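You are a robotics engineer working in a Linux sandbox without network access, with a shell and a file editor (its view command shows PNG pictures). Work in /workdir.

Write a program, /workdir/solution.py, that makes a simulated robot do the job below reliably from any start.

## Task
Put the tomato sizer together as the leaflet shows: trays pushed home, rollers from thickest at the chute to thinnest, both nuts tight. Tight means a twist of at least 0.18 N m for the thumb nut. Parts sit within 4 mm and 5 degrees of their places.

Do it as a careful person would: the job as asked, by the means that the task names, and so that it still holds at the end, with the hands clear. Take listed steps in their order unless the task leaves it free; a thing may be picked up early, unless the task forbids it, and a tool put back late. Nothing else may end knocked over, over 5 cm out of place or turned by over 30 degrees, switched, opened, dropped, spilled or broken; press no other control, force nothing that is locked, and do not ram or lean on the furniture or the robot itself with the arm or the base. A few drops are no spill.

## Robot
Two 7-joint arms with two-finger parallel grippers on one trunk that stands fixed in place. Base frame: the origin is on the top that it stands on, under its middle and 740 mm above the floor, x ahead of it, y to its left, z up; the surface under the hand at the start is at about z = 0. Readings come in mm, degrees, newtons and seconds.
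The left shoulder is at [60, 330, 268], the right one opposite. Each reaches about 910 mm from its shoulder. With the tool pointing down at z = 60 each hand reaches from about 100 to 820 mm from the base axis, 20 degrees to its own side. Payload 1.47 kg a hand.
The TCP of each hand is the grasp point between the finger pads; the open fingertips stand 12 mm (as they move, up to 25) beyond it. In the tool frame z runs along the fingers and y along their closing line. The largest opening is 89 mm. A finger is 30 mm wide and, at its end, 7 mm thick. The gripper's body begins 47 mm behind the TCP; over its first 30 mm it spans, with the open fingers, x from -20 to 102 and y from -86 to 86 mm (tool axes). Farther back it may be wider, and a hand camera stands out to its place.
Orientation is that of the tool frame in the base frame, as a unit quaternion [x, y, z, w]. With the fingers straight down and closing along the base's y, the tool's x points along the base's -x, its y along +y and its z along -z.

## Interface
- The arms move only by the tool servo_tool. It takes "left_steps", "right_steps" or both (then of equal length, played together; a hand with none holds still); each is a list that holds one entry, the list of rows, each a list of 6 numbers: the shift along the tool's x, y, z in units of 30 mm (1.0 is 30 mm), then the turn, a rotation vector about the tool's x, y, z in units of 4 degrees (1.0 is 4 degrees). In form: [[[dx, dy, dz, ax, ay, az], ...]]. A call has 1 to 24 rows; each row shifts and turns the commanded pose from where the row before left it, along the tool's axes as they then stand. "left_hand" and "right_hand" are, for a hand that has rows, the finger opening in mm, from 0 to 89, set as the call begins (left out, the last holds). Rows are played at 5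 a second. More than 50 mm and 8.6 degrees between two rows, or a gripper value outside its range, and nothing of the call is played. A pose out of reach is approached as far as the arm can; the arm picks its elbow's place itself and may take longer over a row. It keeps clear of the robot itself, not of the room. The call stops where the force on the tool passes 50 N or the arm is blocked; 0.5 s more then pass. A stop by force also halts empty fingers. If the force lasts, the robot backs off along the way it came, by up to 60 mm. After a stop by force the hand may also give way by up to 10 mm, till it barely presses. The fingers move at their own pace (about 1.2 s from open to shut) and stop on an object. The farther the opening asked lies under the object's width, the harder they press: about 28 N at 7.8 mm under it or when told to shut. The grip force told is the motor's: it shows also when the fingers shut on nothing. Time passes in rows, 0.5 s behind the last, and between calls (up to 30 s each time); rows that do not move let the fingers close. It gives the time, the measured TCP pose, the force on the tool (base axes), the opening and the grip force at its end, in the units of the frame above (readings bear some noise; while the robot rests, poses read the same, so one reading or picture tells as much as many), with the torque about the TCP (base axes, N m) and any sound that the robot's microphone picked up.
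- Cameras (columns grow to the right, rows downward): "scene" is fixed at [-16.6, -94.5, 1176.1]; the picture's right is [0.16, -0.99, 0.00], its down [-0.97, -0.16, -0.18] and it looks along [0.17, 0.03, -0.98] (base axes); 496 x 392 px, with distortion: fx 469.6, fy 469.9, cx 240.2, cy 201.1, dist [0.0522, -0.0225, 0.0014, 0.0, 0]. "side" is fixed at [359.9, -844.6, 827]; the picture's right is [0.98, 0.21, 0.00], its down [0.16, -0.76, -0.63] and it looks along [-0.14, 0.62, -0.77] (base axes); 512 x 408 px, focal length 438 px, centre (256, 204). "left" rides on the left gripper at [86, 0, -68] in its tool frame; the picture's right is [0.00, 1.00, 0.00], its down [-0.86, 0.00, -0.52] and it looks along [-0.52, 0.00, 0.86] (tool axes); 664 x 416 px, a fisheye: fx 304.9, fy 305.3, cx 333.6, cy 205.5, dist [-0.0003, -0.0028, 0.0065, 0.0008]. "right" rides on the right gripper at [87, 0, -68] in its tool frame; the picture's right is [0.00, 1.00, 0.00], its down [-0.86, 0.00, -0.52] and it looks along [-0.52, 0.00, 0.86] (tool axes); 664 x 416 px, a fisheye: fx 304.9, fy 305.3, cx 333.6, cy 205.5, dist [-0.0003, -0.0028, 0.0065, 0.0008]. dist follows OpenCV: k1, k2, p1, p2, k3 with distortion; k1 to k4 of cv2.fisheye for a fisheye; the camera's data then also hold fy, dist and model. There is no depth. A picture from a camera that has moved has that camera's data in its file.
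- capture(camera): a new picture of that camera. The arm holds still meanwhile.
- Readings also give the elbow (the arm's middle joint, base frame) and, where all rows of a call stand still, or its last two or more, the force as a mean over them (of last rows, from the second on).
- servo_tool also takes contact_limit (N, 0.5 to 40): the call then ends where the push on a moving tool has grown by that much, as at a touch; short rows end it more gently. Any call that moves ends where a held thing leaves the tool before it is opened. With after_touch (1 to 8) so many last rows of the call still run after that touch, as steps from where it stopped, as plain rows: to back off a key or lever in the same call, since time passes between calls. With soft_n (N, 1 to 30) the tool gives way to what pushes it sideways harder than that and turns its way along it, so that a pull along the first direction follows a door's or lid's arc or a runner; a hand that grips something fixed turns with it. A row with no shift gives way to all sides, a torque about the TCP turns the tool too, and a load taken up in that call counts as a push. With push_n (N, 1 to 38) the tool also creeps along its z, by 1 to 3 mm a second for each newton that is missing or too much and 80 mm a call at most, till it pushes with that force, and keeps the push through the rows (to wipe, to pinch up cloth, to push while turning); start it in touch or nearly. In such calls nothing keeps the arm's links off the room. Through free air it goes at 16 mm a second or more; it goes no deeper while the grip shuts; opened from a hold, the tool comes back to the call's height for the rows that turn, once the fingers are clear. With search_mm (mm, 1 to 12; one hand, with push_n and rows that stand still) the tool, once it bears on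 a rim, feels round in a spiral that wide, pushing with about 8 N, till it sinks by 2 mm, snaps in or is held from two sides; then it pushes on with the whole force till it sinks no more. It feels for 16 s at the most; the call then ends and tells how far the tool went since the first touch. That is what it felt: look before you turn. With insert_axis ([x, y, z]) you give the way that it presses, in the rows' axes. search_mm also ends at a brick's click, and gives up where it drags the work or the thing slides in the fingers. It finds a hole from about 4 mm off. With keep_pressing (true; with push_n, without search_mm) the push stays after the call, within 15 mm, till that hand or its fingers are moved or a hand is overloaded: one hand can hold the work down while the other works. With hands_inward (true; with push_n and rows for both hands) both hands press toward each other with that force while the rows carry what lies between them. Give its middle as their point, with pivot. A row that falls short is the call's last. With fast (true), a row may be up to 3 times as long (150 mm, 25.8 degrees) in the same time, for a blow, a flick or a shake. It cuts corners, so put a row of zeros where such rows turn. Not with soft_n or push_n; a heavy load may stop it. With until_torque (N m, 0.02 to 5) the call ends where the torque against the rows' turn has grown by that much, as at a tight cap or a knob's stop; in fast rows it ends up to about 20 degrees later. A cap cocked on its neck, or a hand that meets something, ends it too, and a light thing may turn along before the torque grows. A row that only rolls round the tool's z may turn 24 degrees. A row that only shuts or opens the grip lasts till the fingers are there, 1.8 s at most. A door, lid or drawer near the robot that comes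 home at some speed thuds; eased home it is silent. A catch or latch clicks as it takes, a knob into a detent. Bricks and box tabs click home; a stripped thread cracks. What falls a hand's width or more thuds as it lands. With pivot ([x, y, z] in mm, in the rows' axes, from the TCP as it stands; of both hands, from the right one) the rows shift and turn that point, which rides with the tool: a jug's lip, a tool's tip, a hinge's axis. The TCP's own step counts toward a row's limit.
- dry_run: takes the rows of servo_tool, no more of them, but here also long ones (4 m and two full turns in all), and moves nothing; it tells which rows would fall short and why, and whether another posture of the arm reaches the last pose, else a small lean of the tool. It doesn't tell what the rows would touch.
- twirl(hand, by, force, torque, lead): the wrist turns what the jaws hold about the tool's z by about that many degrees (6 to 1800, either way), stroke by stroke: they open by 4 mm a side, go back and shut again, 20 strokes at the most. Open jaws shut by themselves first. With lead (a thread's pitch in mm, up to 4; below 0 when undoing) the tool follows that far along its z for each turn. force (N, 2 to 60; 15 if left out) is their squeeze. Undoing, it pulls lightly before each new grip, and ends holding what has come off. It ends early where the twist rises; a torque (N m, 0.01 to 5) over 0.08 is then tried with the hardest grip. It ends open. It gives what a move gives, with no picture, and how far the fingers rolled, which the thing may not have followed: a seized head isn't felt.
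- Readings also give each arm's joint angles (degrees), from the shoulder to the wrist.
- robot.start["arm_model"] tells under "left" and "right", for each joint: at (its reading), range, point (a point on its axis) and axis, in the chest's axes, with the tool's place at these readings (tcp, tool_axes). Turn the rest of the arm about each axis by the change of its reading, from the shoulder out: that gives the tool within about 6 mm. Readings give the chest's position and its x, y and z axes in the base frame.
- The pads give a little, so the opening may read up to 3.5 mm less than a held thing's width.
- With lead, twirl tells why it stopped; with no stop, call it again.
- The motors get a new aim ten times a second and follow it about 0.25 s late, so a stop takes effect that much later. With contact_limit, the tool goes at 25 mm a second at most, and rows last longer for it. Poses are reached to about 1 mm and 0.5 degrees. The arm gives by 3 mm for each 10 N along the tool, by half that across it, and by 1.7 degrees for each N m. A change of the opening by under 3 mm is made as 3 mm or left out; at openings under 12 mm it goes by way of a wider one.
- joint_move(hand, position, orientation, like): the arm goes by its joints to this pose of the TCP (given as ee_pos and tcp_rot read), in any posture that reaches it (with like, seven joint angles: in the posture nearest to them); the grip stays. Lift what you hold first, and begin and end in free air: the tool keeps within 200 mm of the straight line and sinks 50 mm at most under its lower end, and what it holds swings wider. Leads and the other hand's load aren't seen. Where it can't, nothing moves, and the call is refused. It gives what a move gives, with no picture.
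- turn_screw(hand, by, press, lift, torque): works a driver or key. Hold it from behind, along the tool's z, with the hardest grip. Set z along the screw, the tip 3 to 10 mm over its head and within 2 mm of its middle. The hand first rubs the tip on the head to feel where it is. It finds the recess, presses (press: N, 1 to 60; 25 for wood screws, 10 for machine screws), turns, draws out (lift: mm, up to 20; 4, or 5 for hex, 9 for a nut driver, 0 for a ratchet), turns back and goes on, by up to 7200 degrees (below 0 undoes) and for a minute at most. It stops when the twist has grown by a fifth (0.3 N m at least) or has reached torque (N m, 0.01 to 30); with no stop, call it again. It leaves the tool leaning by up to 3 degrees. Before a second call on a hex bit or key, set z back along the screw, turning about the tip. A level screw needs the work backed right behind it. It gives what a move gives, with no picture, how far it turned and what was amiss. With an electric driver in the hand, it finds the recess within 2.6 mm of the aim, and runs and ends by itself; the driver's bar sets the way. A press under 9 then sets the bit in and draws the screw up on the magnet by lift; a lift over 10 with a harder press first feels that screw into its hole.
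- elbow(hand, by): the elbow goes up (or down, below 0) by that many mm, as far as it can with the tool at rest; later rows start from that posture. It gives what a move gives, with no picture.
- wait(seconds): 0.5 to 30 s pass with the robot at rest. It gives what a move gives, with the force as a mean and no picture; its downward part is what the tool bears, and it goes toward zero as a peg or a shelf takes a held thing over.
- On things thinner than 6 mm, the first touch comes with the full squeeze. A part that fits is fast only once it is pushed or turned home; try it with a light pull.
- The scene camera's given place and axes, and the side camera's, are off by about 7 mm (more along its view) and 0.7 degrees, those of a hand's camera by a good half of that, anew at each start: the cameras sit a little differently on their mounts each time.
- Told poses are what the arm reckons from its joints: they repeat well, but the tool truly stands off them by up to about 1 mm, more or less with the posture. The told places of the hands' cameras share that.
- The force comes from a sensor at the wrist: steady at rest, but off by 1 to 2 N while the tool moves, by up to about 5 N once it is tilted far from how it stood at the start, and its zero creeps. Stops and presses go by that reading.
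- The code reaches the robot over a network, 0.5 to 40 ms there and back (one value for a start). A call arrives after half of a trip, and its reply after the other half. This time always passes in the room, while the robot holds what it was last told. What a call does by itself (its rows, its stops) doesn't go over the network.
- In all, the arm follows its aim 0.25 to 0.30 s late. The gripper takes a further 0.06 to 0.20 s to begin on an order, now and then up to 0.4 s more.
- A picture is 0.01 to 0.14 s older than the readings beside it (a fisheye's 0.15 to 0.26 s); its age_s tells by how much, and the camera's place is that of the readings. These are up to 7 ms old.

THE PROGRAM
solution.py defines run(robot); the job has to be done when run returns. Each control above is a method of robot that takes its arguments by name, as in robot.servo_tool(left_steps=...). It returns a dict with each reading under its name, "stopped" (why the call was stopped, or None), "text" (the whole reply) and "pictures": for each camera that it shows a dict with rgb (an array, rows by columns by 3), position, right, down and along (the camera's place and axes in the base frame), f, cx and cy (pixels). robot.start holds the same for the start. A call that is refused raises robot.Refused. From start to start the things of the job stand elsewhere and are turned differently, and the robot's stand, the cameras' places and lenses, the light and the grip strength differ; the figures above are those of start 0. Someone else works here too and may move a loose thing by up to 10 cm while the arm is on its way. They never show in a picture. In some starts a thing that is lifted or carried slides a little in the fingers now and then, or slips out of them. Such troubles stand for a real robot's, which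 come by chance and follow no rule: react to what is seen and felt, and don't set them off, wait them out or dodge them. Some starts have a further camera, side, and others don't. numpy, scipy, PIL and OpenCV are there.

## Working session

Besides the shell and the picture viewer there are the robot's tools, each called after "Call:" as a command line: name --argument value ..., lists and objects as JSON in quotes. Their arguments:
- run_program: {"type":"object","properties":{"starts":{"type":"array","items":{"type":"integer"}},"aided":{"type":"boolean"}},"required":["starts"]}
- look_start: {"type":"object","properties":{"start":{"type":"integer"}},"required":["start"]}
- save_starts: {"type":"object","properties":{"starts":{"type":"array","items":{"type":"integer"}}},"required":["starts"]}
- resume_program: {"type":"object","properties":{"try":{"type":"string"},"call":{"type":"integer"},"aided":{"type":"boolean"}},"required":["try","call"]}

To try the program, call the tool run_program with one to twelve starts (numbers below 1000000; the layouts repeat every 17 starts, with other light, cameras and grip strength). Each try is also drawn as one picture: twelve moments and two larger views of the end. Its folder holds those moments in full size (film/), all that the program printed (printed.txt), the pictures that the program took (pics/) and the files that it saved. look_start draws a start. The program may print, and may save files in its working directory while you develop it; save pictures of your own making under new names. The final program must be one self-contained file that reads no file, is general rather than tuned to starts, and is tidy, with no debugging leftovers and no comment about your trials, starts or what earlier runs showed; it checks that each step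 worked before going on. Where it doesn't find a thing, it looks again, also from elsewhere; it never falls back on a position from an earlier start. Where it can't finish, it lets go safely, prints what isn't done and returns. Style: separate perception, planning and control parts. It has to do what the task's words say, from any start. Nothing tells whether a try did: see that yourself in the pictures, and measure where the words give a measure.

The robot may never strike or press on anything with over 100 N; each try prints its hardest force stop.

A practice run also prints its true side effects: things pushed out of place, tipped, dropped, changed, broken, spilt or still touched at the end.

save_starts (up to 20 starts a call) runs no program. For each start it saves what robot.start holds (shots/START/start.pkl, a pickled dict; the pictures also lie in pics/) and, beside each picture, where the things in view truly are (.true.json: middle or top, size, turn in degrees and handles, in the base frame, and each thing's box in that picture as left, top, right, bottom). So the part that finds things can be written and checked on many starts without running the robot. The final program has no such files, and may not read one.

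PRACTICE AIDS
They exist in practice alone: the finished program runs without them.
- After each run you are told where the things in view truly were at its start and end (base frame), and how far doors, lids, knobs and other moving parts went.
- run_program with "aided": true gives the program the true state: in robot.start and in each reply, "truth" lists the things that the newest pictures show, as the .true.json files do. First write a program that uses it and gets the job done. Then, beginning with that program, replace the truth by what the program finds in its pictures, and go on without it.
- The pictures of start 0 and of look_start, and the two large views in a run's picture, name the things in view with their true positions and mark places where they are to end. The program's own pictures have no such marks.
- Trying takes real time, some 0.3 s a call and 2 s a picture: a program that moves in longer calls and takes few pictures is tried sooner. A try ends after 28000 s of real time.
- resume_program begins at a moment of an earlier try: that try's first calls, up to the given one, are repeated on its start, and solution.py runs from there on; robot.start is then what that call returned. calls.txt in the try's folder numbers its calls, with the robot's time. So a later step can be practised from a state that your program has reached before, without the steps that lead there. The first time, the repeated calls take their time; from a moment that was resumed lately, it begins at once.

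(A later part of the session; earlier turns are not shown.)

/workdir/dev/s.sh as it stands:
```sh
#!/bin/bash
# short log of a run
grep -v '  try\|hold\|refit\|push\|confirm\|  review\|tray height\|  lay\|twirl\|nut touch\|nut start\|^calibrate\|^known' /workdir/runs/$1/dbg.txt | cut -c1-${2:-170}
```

```bash
cd /workdir && echo == 0; dev/s.sh 028_start0 175 | grep -v untwist | awk '/PLAN back thumb/{f=1} f' | head -70; echo == 10; dev/s.sh 028_start10 175 | grep -v untwist | awk '/PLAN back thumb/{f=1} f' | head -32
```

```text
== 0
PLAN back thumb nut left 1243.8 #726
Trying again: dropped on purpose. #739
  LOST at [127.2 284.4 124.6] from [127.9 284.5   0.2] #739
  TRUTH thumb nut [] #746
lead thumb nut [477.7 177.9   0. ] #746
  locate thumb nut 3 334 [416.5  79.2  16.2] [416.1  78.5  16.3] 131 0.5 0.89 0.57 1.0 [(1.11, 131), (0.91, 157), (0.89, 25), (0.88, 38)] #762
Trying again: no hand can take the thumb nut. #762
lead thumb nut [416.1  78.5   0. ] #765
  locate thumb nut 3 596 [410.3  81.7  16.5] [414.   79.3   8.5] 0 -0.0 0.78 0.0 1.0 [(0.86, 0), (0.54, 90)] #779
  locate thumb nut 3 275 [357.8  -3.   18.2] [361.7  -1.2  36.8] 41 25.3 0.25 0.0 1.0 [(0.25, 41), (0.22, 90), (0.2, 142), (0.19, 122)] #779
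  locate thumb nut 3 99 [310.2  50.9 113.1] [313.7  55.2 115.2] 27 104.4 0.22 0.28 1.0 [(0.34, 27)] #779
  locate thumb nut 3 38 [314.3   6.9  68.4] [316.4   8.6  80.9] 98 66.3 0.5 0.9 1.0 [(0.86, 98), (0.66, 82), (0.44, 112)] #779
lead thumb nut [477.7 177.9   0. ] #779
  locate thumb nut 3 226 [394.3  96.3  14. ] [395.2  94.4   8.5] 0 -0.0 1.0 0.65 1.0 [(1.34, 0), (1.1, 174), (0.87, 90), (0.7, 180)] #794
PLAN aside right 1397.3 #800
Trying again: there is no room to take the thumb nut. #803
lead thumb nut [393.1  93.7   0. ] #806
  locate thumb nut 3 210 [392.8  94.7  14.1] [395.3  93.9   8.5] 0 -0.0 1.0 0.65 1.0 [(1.34, 0), (1.14, 177), (0.85, 124), (0.78, 180)] #824
PLAN aside right 1476.5 #830
Trying again: there is no room to take the thumb nut. #833
lead thumb nut [393.   93.7   0. ] #836
  locate thumb nut 3 211 [393.6  93.6  12.9] [395.   94.    8.5] 0 -0.0 1.0 0.62 1.0 [(1.33, 0), (1.32, 0), (1.15, 175), (0.88, 167)] #854
PLAN aside left 1547.4 #857
lead thumb nut [467.3 215.6   0. ] #869
  locate thumb nut 3 234 [468.2 215.1  12. ] [467.8 216.5   8.5] 0 0.0 1.0 0.6 1.0 [(1.32, 0), (1.31, 0), (0.73, 180), (0.71, 180)] #884
PLAN back thumb nut left 1606.0 #886
PLAN aside left 1800.5 #916
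Trying again: the part slipped out of the left hand. #922
lead thumb nut [410.4  78.8   0. ] #925
  locate thumb nut 3 301 [409.3  67.4  13.1] [407.6  69.3   8.5] 180 -0.0 0.97 0.85 1.0 [(1.39, 180), (1.38, 180), (0.97, 0)] #940
PLAN aside left 1849.6 #942
Trying again: the fingers didn't close on the thumb nut. #948
lead thumb nut [407.8  69.6   0. ] #951
  locate thumb nut 3 312 [410.4  67.2  12.4] [408.1  68.8   8.5] 180 0.0 1.0 0.7 1.0 [(1.36, 180), (1.35, 180), (0.9, 0)] #966
PLAN aside left 1899.2 #968
lead thumb nut [427.5 175.4   0. ] #980
  locate thumb nut 3 169 [428.  175.7  13.7] [427.2 175.7  13.5] 90 0.0 1.0 0.37 1.0 [(1.23, 90), (0.7, 0), (0.64, 90), (0.6, 90)] #995
PLAN aside left 1960.3 #997
lead thumb nut [467.3 215.6   0. ] #1008
  locate thumb nut 3 187 [467.9 215.1  13.8] [467.3 215.2  13.5] 90 0.0 1.0 0.38 1.0 [(1.23, 90), (0.65, 90), (0.65, 0), (0.62, 90)] #1023
PLAN aside left 2019.1 #1026
lead thumb nut [427.5 175.4   0. ] #1038
  locate thumb nut 3 237 [427.4 172.6  12.6] [426.2 172.7   8.5] 0 -0.0 0.99 0.58 1.0 [(1.31, 0), (1.29, 0), (1.28, 0)] #1053
PLAN front thumb nut left 2083.3 #1056
Trying again: dropped on purpose. #1069
  LOST at [ 78.4 276.9 166.8] from [ 78.3 277.5   0.2] #1069
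  TRUTH thumb nut [] #1077
lead thumb nut [430.5 173.6   0. ] #1077
  locate thumb nut 3 278 [396.2 290.3  10.1] [398.3 294.4   8.5] 180 0.0 0.89 1.0 1.0 [(1.37, 180), (0.89, 0), (0.79, 0), (0.76, 90)] #1093
PLAN aside left 2148.0 #1095
Trying again: the fingers didn't close on the thumb nut. #1101
lead thumb nut [398.1 294.4   0. ] #1104
  locate thumb nut 3 206 [395.5 294.4  10.7] [396.5 294.6   8.5] 180 0.0 1.0 0.68 1.0 [(1.35, 180), (0.75, 0), (0.74, 0), (0.51, 90)] #1119
PLAN aside left 2194.7 #1121
lead thumb nut [427.5 175.4   0. ] #1133
  locate thumb nut 3 172 [430.8 174.5  14.6] [429.3 175.2  13.5] 90 0.0 1.0 0.48 1.0 [(1.27, 90), (0.72, 0), (0.7, 90), (0.7, 0)] #1148
PLAN aside left 2253.5 #1150
lead thumb nut [467.3 215.6   0. ] #1161
  locate thumb nut 3 181 [469.1 215.4  14. ] [468.2 215.8  13.5] 90 0.0 1.0 0.35 1.0 [(1.22, 90), (0.7, 90), (0.6, 90), (0.58, 0)] #1176
PLAN aside left 2312.1 #1179
lead thumb nut [427.5 175.4   0. ] #1191
  locate thumb nut 3 242 [428.2 175.2  12.6] [427.1 175.5   8.5] 0 -0.0 1.0 0.5 1.0 [(1.28, 0), (1.27, 0), (0.78, 180)] #1206
PLAN front thumb nut left 2370.7 #1208
The sizer is put together. #1254
== 10
PLAN back thumb nut right 1103.6 #755
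PLAN front thumb nut right 1288.6 #785
Trying again: the part slipped out of the right hand. #796
  LOST at [ 99.7 223.3 198.9] from [110.2 323.5  -0.1] #796
  TRUTH thumb nut [([52, 0, 99], 0), ([96, 89, 9], 180)] #802
lead thumb nut [ 499.9 -230.9    0. ] #802
  locate thumb nut 3 397 [ 493.8 -360.9   11.4] [ 495.4 -365.9    8.5] 180 0.0 1.0 0.78 1.0 [(1.39, 180)] #817
PLAN aside right 1343.9 #819
lead thumb nut [ 480.2 -174.8    0. ] #830
  locate thumb nut 3 431 [ 438.5 -315.7   35. ] [ 438.9 -303.9   42.8] 91 29.2 0.45 0.4 1.0 [(0.61, 91), (0.61, 89), (0.48, 94), (0.47, 69)] #845
  locate thumb nut 3 206 [ 480.3 -175.    10.6] [ 480.4 -174.7    8.5] 180 0.0 1.0 0.77 1.0 [(1.39, 180), (0.91, 0), (0.87, 0)] #845
PLAN aside right 1402.8 #847
Trying again: the fingers didn't close on the thumb nut. #853
lead thumb nut [ 480.3 -174.4    0. ] #856
  locate thumb nut 3 439 [ 439.1 -312.2   37.1] [ 439.3 -303.9   34.3] 90 20.8 0.41 0.38 1.0 [(0.56, 90), (0.54, 91), (0.46, 77), (0.45, 91)] #871
  locate thumb nut 3 211 [ 483.1 -177.9   10.4] [ 483.3 -177.7    8.5] 180 0.0 1.0 0.77 1.0 [(1.39, 180), (1.37, 180), (0.89, 0), (0.87, 0)] #871
PLAN aside right 1448.6 #873
Trying again: the fingers didn't close on the thumb nut. #879
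lead thumb nut [ 483.4 -177.8    0. ] #882
  locate thumb nut 3 446 [ 439.3 -322.7   26.6] [ 436.6 -319.4   24.2] 98 9.7 0.46 0.5 1.0 [(0.66, 98), (0.63, 99), (0.59, 84), (0.57, 90)] #897
  locate thumb nut 3 209 [ 488.  -181.8   10.6] [ 487.6 -180.9    8.5] 180 -0.0 1.0 0.68 1.0 [(1.35, 180), (0.8, 0), (0.79, 0)] #897
PLAN aside right 1501.6 #899
Trying again: the fingers didn't close on the thumb nut. #905
lead thumb nut [ 487.6 -180.6    0. ] #908
  locate thumb nut 3 453 [ 438.5 -316.    34.4] [ 439.2 -307.7   37.8] 91 24.2 0.39 0.45 1.0 [(0.57, 91), (0.44, 153), (0.43, 80), (0.42, 81)] #923
  locate thumb nut 3 204 [ 490.9 -184.4   10.9] [ 490.9 -183.8    8.5] 180 0.0 1.0 0.73 1.0 [(1.37, 180), (0.84, 0), (0.83, 0)] #923
PLAN aside right 1549.6 #925
Trying again: the fingers didn't close on the thumb nut. #931
lead thumb nut [ 490.8 -183.5    0. ] #934
  locate thumb nut 3 434 [ 439.7 -320.    29.6] [ 438.8 -311.4   31.4] 89 17.9 0.44 0.5 1.0 [(0.64, 89), (0.57, 155), (0.55, 80), (0.44, 81)] #949
  locate thumb nut 3 204 [ 492.7 -188.1   10.3] [ 493.  -188.     8.5] 180 0.0 1.0 0.82 1.0 [(1.41, 180), (0.91, 0), (0.54, 90), (0.44, 90)] #949
PLAN aside right 1598.6 #951
```

```bash
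cd /workdir && ls && wc -l src/*.py && cat build.sh && ls dev runs 2>/dev/null | head -100
```

```text
build.sh
dev
pics
runs
shots
solution.py
src
start0
v
   118 src/a_base.py
   317 src/b_models.py
   636 src/c_see.py
   394 src/d_plan.py
   135 src/e_arm.py
   566 src/f_job.py
  2166 total
#!/bin/bash
cd /workdir
cat src/a_base.py src/b_models.py src/c_see.py src/d_plan.py src/e_arm.py src/f_job.py > dev/sol.py
if [ "$1" = final ]; then grep -v '# DEV$' dev/sol.py > solution.py; else cat dev/sol.py dev/hook.py > solution.py; [ -n "$1" ] && echo "_INJECT = $1" >> solution.py; fi
python -c "import sys;sys.path.insert(0,'/workdir');import solution" && wc -l solution.py
dev:
c0.npy
cal.pkl
cal0.npy
ctl0.py
e1.py
e10.py
e11.py
e12.py
e13.py
e2.py
e3.py
e4.py
e5.py
e6.py
e7.py
e8.py
e9.py
ed.py
exp1.py
exp2.py
fake.py
ff.py
fitdims.py
gather.py
h.py
hook.py
lay.py
leaf.py
lib0.py
m0.pkl
mont.py
pk.py
s.sh
sol.py
src_v1
stats.py
t.py
t1.py
t10.py
t11.py
t12.py
t13.py
t14.py
t15.py
t16.py
t17.py
t18.py
t19.py
t2.py
t20.py
t21.py
t22.py
t3.py
t4.py
t5.py
t6.py
t7.py
t8.py
t9.py

runs:
002_start0
003_start0
004_start0
005_start0
006_start0
007_start0
008_start0
009_start0
010_start19
010_start27
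011_start17
011_start18
011_start20
011_start22
011_start25
011_start28
011_start30
011_start31
011_start32
012_start0
013_start0
014_start1
014_start2
014_start3
014_start4
014_start5
014_start6
015_start10
015_start11
015_start12
015_start13
015_start14
015_start15
015_start16
015_start5
015_start6
015_start7
015_start8
```

```bash
cd /workdir && cat src/a_base.py src/b_models.py
```

```text
"""Assembles the tomato sizer: trays, rollers, keeper bars, thumb nuts.

Units are mm, degrees and newtons. Poses are 4 x 4 matrices in the base frame.
The file has four parts: geometry and models, perception, planning, control.
"""
import collections
import functools
import heapq
import itertools
import re
from dataclasses import dataclass

import cv2
import numpy as np
from scipy import ndimage
from scipy.spatial.transform import Rotation


# =============================================================================
# Geometry
# =============================================================================

def shift(x=0.0, y=0.0, z=0.0):
    pose = np.eye(4)
    pose[:3, 3] = x, y, z
    return pose


def turn(x=0.0, y=0.0, z=0.0):
    """Rotation given as a rotation vector in degrees."""
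    pose = np.eye(4)
    pose[:3, :3] = Rotation.from_rotvec([x, y, z], degrees=True).as_matrix()
    return pose


def step(six):
    return shift(*six[:3]) @ turn(*six[3:])


def six_of(pose):
    return np.r_[pose[:3, 3], Rotation.from_matrix(pose[:3, :3]).as_rotvec(degrees=True)]


def inverse(pose):
    result = np.eye(4)
    result[:3, :3] = pose[:3, :3].T
    result[:3, 3] = -pose[:3, :3].T @ pose[:3, 3]
    return result


def apply(pose, points):
    return np.asarray(points, float) @ pose[:3, :3].T + pose[:3, 3]


def unit(vectors):
    return vectors / np.maximum(np.linalg.norm(vectors, axis=-1, keepdims=True), 1e-9)


def wrap(angle, period=360.0):
    return (angle + period / 2) % period - period / 2


def bearing(vector):
    return float(np.degrees(np.arctan2(vector[1], vector[0])))


def distance(a, b):
    """Level distance between the origins of two poses."""
    return float(np.linalg.norm(a[:2, 3] - b[:2, 3]))


def slant(pose, axis=2):
    """Angle between one axis of a pose and the vertical."""
    return float(np.degrees(np.arccos(np.clip(pose[2, axis], -1, 1))))


def alike(pose, others, within):
    """How many of some other poses are within that many mm and a few degrees of a pose."""
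    return sum((np.abs(six_of(inverse(other) @ pose)) < [within] * 3 + [6] * 3).all() for other in others)


def about(point, rotation):
    return shift(*point) @ rotation @ shift(*-point)


def level_axes(origin, y_axis):
    """Axes with the given y and a level x."""
    axes, x_axis = shift(*origin), unit(np.cross(y_axis, [0, 0, 1]))
    axes[:3, :3] = np.c_[x_axis, y_axis, np.cross(x_axis, y_axis)]
    return axes


DOWN = turn(y=180)


def hand_pose(position, yaw=0.0, pitch=0.0):
    """Fingers down, the camera looking along yaw; pitch swings the fingers that way."""
    return shift(*position) @ turn(z=yaw) @ turn(y=-pitch) @ DOWN


def yaw_and_lean(tool):
    """Splits a tool's orientation into turn(z=yaw) @ turn(*lean) @ DOWN."""
    x, y, z, w = Rotation.from_matrix((tool @ DOWN)[:3, :3]).as_quat()
    yaw = wrap(2 * np.degrees(np.arctan2(z, w)))
    return yaw, six_of(turn(z=-yaw) @ tool @ DOWN)[3:5]


def line(start, end, length, angle=8.0):
    """Poses along the straight way from start to end, the start left out."""
    change = six_of(inverse(start) @ end)
    count = max(1, int(np.ceil(max(np.linalg.norm(change[:3]) / length,
                                   np.linalg.norm(change[3:]) / angle))))
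    return [start @ step(change * (k + 1) / count) for k in range(count)]


def path(corners, length):
    """Poses along the straight ways from corner to corner, the first left out."""
    return [pose for start, end in zip(corners, corners[1:]) for pose in line(start, end, length)]


# =============================================================================
# Models
# =============================================================================
# The sizer's own axes: origin on the table between the studs, x from the front
# wall to the back wall, y toward the chute. A part's own axes: x along it, z up,
# origin in the middle of its underside (of a roller: on its axis).

WALL_INNER, WALL_OUTER, WALL_HALF, WALL_TOP = 44.0, 60.0, 125.0, 78.0
PLATE_TOP, RAIL_TOP, LINTEL, BAY_EDGE = 4.0, 12.0, 40.0, 86.0
NOTCHES, NOTCH_HALF, AXLE_HEIGHT = (84.0, 28.0, -28.0, -84.0), 6.9, 70.0
BAYS, RAILS = (58.0, 0.0, -58.0), (87.0, 29.0, -29.0, -87.0)
STUD_X, STUD_TOP, PIN_Y, PIN_TOP = 52.0, 98.0, 110.0, 86.0
TRAY_HALF, TAB_END, ROLLER_HALF, BAR_HEIGHT, NUT_HEIGHT = 53.0, 81.0, 42.0, 12.0, 17.0
RACK_HEIGHT = 30.0
HUES = {"red": (0, 10), "orange": (21, 9), "yellow": (45, 12), "green": (136, 22), "blue": (220, 16)}


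def box(x, y, z):
    return np.array([sorted(x), sorted(y), sorted(z)], float).T


def box_points(bounds, spacing):
    """Points on the faces of a box."""
    counts = np.ceil((bounds[1] - bounds[0]) / spacing).astype(int) + 1
    grid = np.array(list(itertools.product(*map(np.linspace, bounds[0], bounds[1], counts))))
    return grid[(np.isclose(grid, bounds[0]) | np.isclose(grid, bounds[1])).any(axis=1)]


def crossing(eye, points, boxes, margin=0.3):
    """Where the rays from eye (0) through points (1) enter and leave each box."""
    rays = points - eye
    rays = np.where(np.abs(rays) < 1e-9, 1e-9, rays)[:, None]
    near, far = (boxes[:, 0] + margin - eye) / rays, (boxes[:, 1] - margin - eye) / rays
    return np.minimum(near, far).max(axis=2), np.maximum(near, far).min(axis=2)


def distances(points, solids, enough):
    """The distance from each point to the nearest solid; below zero inside one."""
    flat = points.reshape(-1, 3)
    result = np.full(len(flat), float(enough))
    for pose, boxes in solids:
        local = apply(inverse(pose), flat)
        near = ((local > boxes.min(axis=(0, 1)) - enough) & (local < boxes.max(axis=(0, 1)) + enough)).all(axis=1)
        if near.any():
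            beyond = np.maximum(boxes[:, :1] - local[near], local[near] - boxes[:, 1:])
            each = np.linalg.norm(beyond.clip(0), axis=2) + beyond.max(axis=2).clip(None, 0)
            result[near] = np.minimum(result[near], each.min(axis=0))
    return result.reshape(points.shape[:-1])


def clearances(points, solids, enough=9.0):
    """How near some points come to each of the solids."""
    return np.array([distances(points, [solid], enough).min() for solid in solids] + [enough])


def edge(start, end, spacing, *vectors):
    """Samples of a straight edge: rows of point, direction and the given vectors."""
    start, end = np.array(start, float), np.array(end, float)
    count = max(1, round(np.linalg.norm(end - start) / spacing))
    return [[start + (end - start) * (k + 0.5) / count, unit(end - start), *vectors]
            for k in range(count)]


def prism(section, low, high, spacing, pose=np.eye(4)):
    """Edge samples of an upright convex prism, with the normals of the two faces at each."""
    rows, up = [], np.array([0.0, 0.0, 1.0])
    following = np.roll(section, -1, axis=0)
    normals = unit(np.cross(np.c_[following - section, np.zeros(len(section))], up))
    for k, (a, b) in enumerate(zip(section, following)):
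        rows += edge([*a, low], [*b, low], spacing, normals[k], -up)
        rows += edge([*a, high], [*b, high], spacing, normals[k], up)
        rows += edge([*a, low], [*a, high], spacing, normals[k], normals[k - 1])
    return np.array(rows) @ pose[:3, :3].T + np.array([1, 0, 0, 0])[:, None] * pose[:3, 3]


def circle(radius, count=40):
    angles = np.linspace(0, 2 * np.pi, count, endpoint=False)
    return radius * np.c_[np.cos(angles), np.sin(angles)]


def rectangle(x, y):
    return np.array([[x[0], y[0]], [x[1], y[0]], [x[1], y[1]], [x[0], y[1]]], float)


def rounded(half_x, half_y, radius):
    arc = circle(radius, 12) @ turn(z=15)[:2, :2].T
    return arc + np.sign(arc) * [half_x - radius, half_y - radius]


class Wireframe:
    """Fixed edges, each with the direction toward its brighter side."""

    def __init__(self, rows, boxes=()):
        self.points, self.along, self.brighter = np.array(rows, float).reshape(-1, 3, 3).transpose(1, 0, 2)
        self.boxes = np.array(boxes).reshape(-1, 2, 3)

    def edges(self, eye):
        enter, leave = crossing(eye, self.points, self.boxes)
        keep = ~((enter < leave) & (enter < 1) & (leave > 0)).any(axis=1)
        return self.points[keep], self.along[keep], self.brighter[keep]


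def bore(x, radius, height):
    """Wireframe rows for the rims of an upright hole through a part."""
    return [[(x + radius * c, radius * s, z), (-s, c, 0), (c, s, 0)] for c, s in circle(1.0, 20) for z in (0, height)]


def pierces(eye, points, piece):
    """Which of the rays from eye through points meet a prism."""
    normals = np.unique(piece[:, 2:].reshape(-1, 3).round(4), axis=0)
    room = (piece[:, 0] @ normals.T).max(axis=0) + 0.3 - normals @ eye
    pace = (points - eye) @ normals.T + 1e-9
    return np.where(pace < 0, room / pace, 0).max(axis=1) < np.where(pace > 0, room / pace, np.inf).min(axis=1)


@dataclass(eq=False)
class Kind:
    """A loose part: its prisms and marks for seeing it, its boxes for keeping clear of it.

    sides are the turns by which it can lie on the table, the right way up first.
    """
    name: str
    family: str
    colour: str
    body: np.ndarray
    pieces: list
    boxes: list
    marks: list
    sides: tuple

    def __post_init__(self):
        self.boxes, self.marks = np.array(self.boxes), Wireframe(self.marks, [self.body])
        self.middle, self.size = self.body.mean(axis=0), np.ptp(self.body, axis=0)
        self.points = np.vstack([box_points(bounds, 8) for bounds in self.boxes])
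        self.sides = [self.laid(turn(*angles)) for angles in self.sides]

    def laid(self, pose):
        """The pose shifted so that the part touches the table with its middle over the origin."""
        return shift(*-apply(pose, self.middle)[:2], -apply(pose, self.points)[:, 2].min()) @ pose

    def settled(self, pose):
        """The pose in which the part lies on the table on the side that is most nearly down."""
        up = pose[2, :3]
        if self is NUT and abs(up[2]) < 0.65:
            side = unit(up * [1, 1, 0])
        else:
            side = max((side[2, :3] for side in self.sides), key=up.dot)
        axis = np.cross(pose[:3, :3] @ side, [0, 0, 1])
        angle = np.degrees(np.arctan2(np.linalg.norm(axis), side @ up))
        return shift(*apply(pose, self.middle)[:2]) @ self.laid(turn(*unit(axis) * angle) @ pose)

    def edges(self, eye):
        """The outline seen from eye: points, directions, and directions into the part."""
        rows = []
        for piece in self.pieces:
            sight = eye - piece[:, 0]
            outline = piece[(piece[:, 2] * sight).sum(axis=1) * (piece[:, 3] * sight).sum(axis=1) < 0]
            for other in self.pieces:
                if other is not piece:
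                    outline = outline[~pierces(eye, outline[:, 0], other)]
            rows.append(outline)
        points, along, first, second = np.vstack(rows).transpose(1, 0, 2)
        return points, along, -(first + second)


def steps_round(radius):
    """Half sides of three rectangles that together fill a circle."""
    return radius * np.array([[1, 0.33], [0.76, 0.76], [0.33, 1]])


def tray_kind(colour):
    body = box((-TRAY_HALF, TRAY_HALF), (-25, 25), (0, 34))
    pieces = [prism(rounded(TRAY_HALF, 24.8, 4.6), 3.5, 34, 4), prism(rounded(TRAY_HALF - 3, 21.8, 3), 0.3, 4, 4),
              prism(rectangle((1 - TAB_END, -TRAY_HALF), (-4.5, 4.5)), 12, 32, 3)]
    rim = [row for s in (-1, 1) for row in edge((-45, s * 22.3, 34), (45, s * 22.3, 34), 6, (0, s, 0))
           + edge((s * 50.3, -18, 34), (s * 50.3, 18, 34), 6, (s, 0, 0))]
    return Kind(f"{colour} tray", "tray", colour, body, pieces, [body, box((-TAB_END, -TRAY_HALF), (-5, 5), (12, 32))],
                rim, ((0, 0, 0), (90, 0, 0), (-90, 0, 0), (180, 0, 0)))


def roller_kind(name, radius):
    length = -ROLLER_HALF, ROLLER_HALF
    piece = prism(circle(radius - 0.15), 0.5 - ROLLER_HALF, ROLLER_HALF - 0.5, 4, turn(y=90))
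    return Kind(f"{name} roller", "roller", "blue", box(length, (-radius, radius), (-radius, radius)), [piece],
                [box(length, (-y, y), (-z, z)) for y, z in steps_round(radius)] + AXLES, [], ((0, 0, 0),))


def bar_kind():
    body = box((-125, 125), (-8, 8), (0, BAR_HEIGHT))
    holes = bore(0, 3.6, BAR_HEIGHT) + bore(PIN_Y, 3.2, BAR_HEIGHT) + bore(-PIN_Y, 3.2, BAR_HEIGHT)
    return Kind("keeper bar", "bar", "orange", body, [prism(rectangle((-124.6, 124.6), (-7.9, 7.9)), 0.4, BAR_HEIGHT, 3)],
                [body], holes, ((0, 0, 0), (90, 0, 0), (-90, 0, 0)))


def nut_kind():
    pieces = [prism(circle(13.4), 5.2, 16.8, 3), prism(circle(7.9, 24), 0.2, 5.2, 3)]
    boxes = [box((-x, x), (-y, y), (5, NUT_HEIGHT)) for x, y in steps_round(13.5)] + [box((-7, 7), (-7, 7), (0, 5))]
    return Kind("thumb nut", "nut", "black", box((-13.5, 13.5), (-13.5, 13.5), (0, NUT_HEIGHT)), pieces, boxes,
                bore(0, 4.0, NUT_HEIGHT), ((0, 0, 0), (180, 0, 0)))


AXLES = [box((s * ROLLER_HALF, s * 62), (-4, 4), (-4, 4)) for s in (-1, 1)]
TRAYS = [tray_kind(colour) for colour in ("green", "yellow", "red")]
ROLLERS = [roller_kind(*entry) for entry in (("thickest", 20.0), ("thick", 17.0), ("thin", 14.0), ("thinnest", 11.0))]
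BAR, NUT = bar_kind(), nut_kind()
COLOUR_GROUPS = [[kind] for kind in TRAYS] + [ROLLERS, [BAR], [NUT]]


def wall_tops():
    """The stretches in y of the flat wall tops between the notches."""
    ends = sorted([-WALL_HALF, WALL_HALF] + [y + s * NOTCH_HALF for y in NOTCHES for s in (-1, 1)])
    return list(zip(ends[::2], ends[1::2]))


CHUTE = [box((-28, 28), (142, 148), (PLATE_TOP, 95)), box((-42, 42), (127, 144), (81, 94)),
         box((-42, 42), (144, 160), (90, 104)), box((-42, 42), (160, 176), (100, 113))]
CHUTE += [box((s * 40, s * 43), y, z) for s in (-1, 1)
          for y, z in (((124, 150), (84, 117)), ((150, 177), (97, 134)))]
WALLS = [box((s * WALL_INNER, s * WALL_OUTER), (-WALL_HALF, WALL_HALF), (PLATE_TOP, WALL_TOP))
         for s in (-1, 1)]
POSTS = [box((s * STUD_X - 3, s * STUD_X + 3), (y - 3, y + 3), (WALL_TOP, top))
         for s in (-1, 1) for y, top in ((-PIN_Y, PIN_TOP), (0, STUD_TOP), (PIN_Y, PIN_TOP))]
SIZER_BOXES = np.array(CHUTE + WALLS + POSTS + [box((-85, 70), (-158, 158), (0, PLATE_TOP))])
RACK_BOXES = np.array([box((s * 44, s * 54), (-110, 110), (0, RACK_HEIGHT + 4)) for s in (-1, 1)]
                      + [box((-60, 60), (-110, 110), (0, 5))])


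def sizer_wireframe(covers=()):
    """The sizer's edges; covers are the boxes of the parts that are on it."""
    x_axis, y_axis, z_axis = np.eye(3)
    rows, boxes = [], CHUTE + list(covers)
    for s in (-1, 1):
        inner, outer = s * WALL_INNER, s * WALL_OUTER
        boxes.append(box((inner, outer), (-WALL_HALF, WALL_HALF), (PLATE_TOP, AXLE_HEIGHT - 4)))
        for low, high in wall_tops():
            rows += edge((inner, low + 2, WALL_TOP), (inner, high - 2, WALL_TOP), 6, s * x_axis)
            rows += edge((outer, low + 2, WALL_TOP), (outer, high - 2, WALL_TOP), 6, -s * x_axis)
            rows += edge((inner + 2 * s, low, WALL_TOP), (outer - 2 * s, low, WALL_TOP), 4, y_axis)
            rows += edge((inner + 2 * s, high, WALL_TOP), (outer - 2 * s, high, WALL_TOP), 4, -y_axis)
            boxes.append(box((inner, outer), (low, high), (PLATE_TOP, WALL_TOP)))
        rows += edge((-WALL_OUTER, s * BAY_EDGE, PLATE_TOP + 3), (-WALL_OUTER, s * BAY_EDGE, LINTEL - 2),
                     4, s * y_axis)
        for y in RAILS:
            rows += edge((-40, y + 3 * s, RAIL_TOP), (40, y + 3 * s, RAIL_TOP), 10, -s * y_axis)
    rows += edge((-WALL_OUTER, -BAY_EDGE + 4, LINTEL), (-WALL_OUTER, BAY_EDGE - 4, LINTEL), 6, z_axis)
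    rows += edge((WALL_INNER, -120, PLATE_TOP), (WALL_INNER, 120, PLATE_TOP), 12, z_axis)
    return Wireframe(rows, boxes)


SURROUNDINGS = np.array([box((350, 450), (-900, 900), (0, 900)), box((-450, 350), (-900, -570), (0, 50)),
                         box((-450, 350), (530, 1500), (0, 100)), box((60, 350), (530, 1500), (0, 280))])
SHEET = shift(z=6) @ turn(y=30)
SHEET_BOXES = np.array([box((0, 45), (-210, 210), (0, 297)), box((45, 140), (-210, 210), (70, 190))])


def leaflet_wireframe(spacing):
    """The outline of the leaflet in the axes of its sheet, which leans back on a stand."""
    _, y_axis, z_axis = np.eye(3)
    return Wireframe(edge((0, -205, 0), (0, 205, 0), spacing, z_axis)
                     + edge((0, -205, 297), (0, 205, 297), spacing, -z_axis)
                     + edge((0, -210, 5), (0, -210, 292), spacing, y_axis)
                     + edge((0, 210, 5), (0, 210, 292), spacing, -y_axis))


HAND_CAMERA = shift(86.7, 0, -68) @ turn(z=90) @ turn(x=-31.14)


def tip_reach(gap):
    """How far the fingertips stand beyond the TCP at an opening."""
    return float(np.interp(gap, [0, 10, 28, 40, 60, 75, 89], [24.2, 25.0, 24.9, 24.0, 21.1, 17.4, 12.2]))


def gripper_boxes(gap):
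    """The gripper in its tool axes: fingers, links, body, camera."""
    half, tip, knee, boxes = gap / 2, tip_reach(gap), 57 + 0.33 * gap, []
    for s in (-1, 1):
        boxes += [box((-15, 15), (s * half, s * (half + 7)), (tip - 8, tip)),
                  box((-15, 15), (s * half, s * (half + 13.6)), (tip - 41, tip - 8)),
                  box((-14, 14), (s * half * 0.9, s * (half + 21)), (tip - 52, tip - 41)),
                  box((-10, 10), (s * half * 0.8, s * (half + knee + 17) / 2), (tip - 64, tip - 48)),
                  box((-8, 8), (s * 30, s * knee), (tip - 100, tip - 60))]
    return boxes + [box((-22, 22), (-54, 54), (-100, -49)), box((-38, 38), (-52, 52), (-200, -100)),
                    box((-60, -34), (-22, 22), (-124, -77)), box((74, 109), (-16, 16), (-101, -58)),
                    box((34, 80), (-6, 6), (-128, -88))]


def finger_wireframe(gap):
    """The outline of the wide open fingers as the hand's own camera sees it."""
    x_axis, y_axis, z_axis = np.eye(3)
    rows = []
    for s in (-1, 1):
        pad = s * gap / 2
        rows += edge((-14.4, pad, -22), (-14.4, pad, 6), 2, -x_axis)
        rows += edge((-10, pad, 10.45), (10, pad, 10.45), 2, z_axis)
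        rows += edge((15, pad + s * 2.6, 10.5), (15, pad + s * 6, 10.5), 0.6, z_axis)
        rows += edge((15, pad + s * 7.6, -3), (15, pad + s * 7.6, 9), 1.5, s * y_axis)
    return Wireframe(rows)


@dataclass(eq=False)
class Seat:
    """Where a part belongs, in the sizer's axes."""
    name: str
    kind: Kind
    home: np.ndarray


SIDES = (("back", STUD_X), ("front", -STUD_X))
STEPS = [
    [Seat(kind.name, kind, shift(WALL_INNER - TRAY_HALF, y, PLATE_TOP)) for kind, y in zip(TRAYS, BAYS)],
    [Seat(kind.name, kind, shift(0, y, AXLE_HEIGHT)) for kind, y in zip(ROLLERS, NOTCHES)],
    [Seat(f"{side} keeper bar", BAR, shift(x, 0, WALL_TOP) @ turn(z=90)) for side, x in SIDES],
    [Seat(f"{side} thumb nut", NUT, shift(x, 0, WALL_TOP + BAR_HEIGHT)) for side, x in SIDES],
]
SEATS = [seat for seats in STEPS for seat in seats]
```

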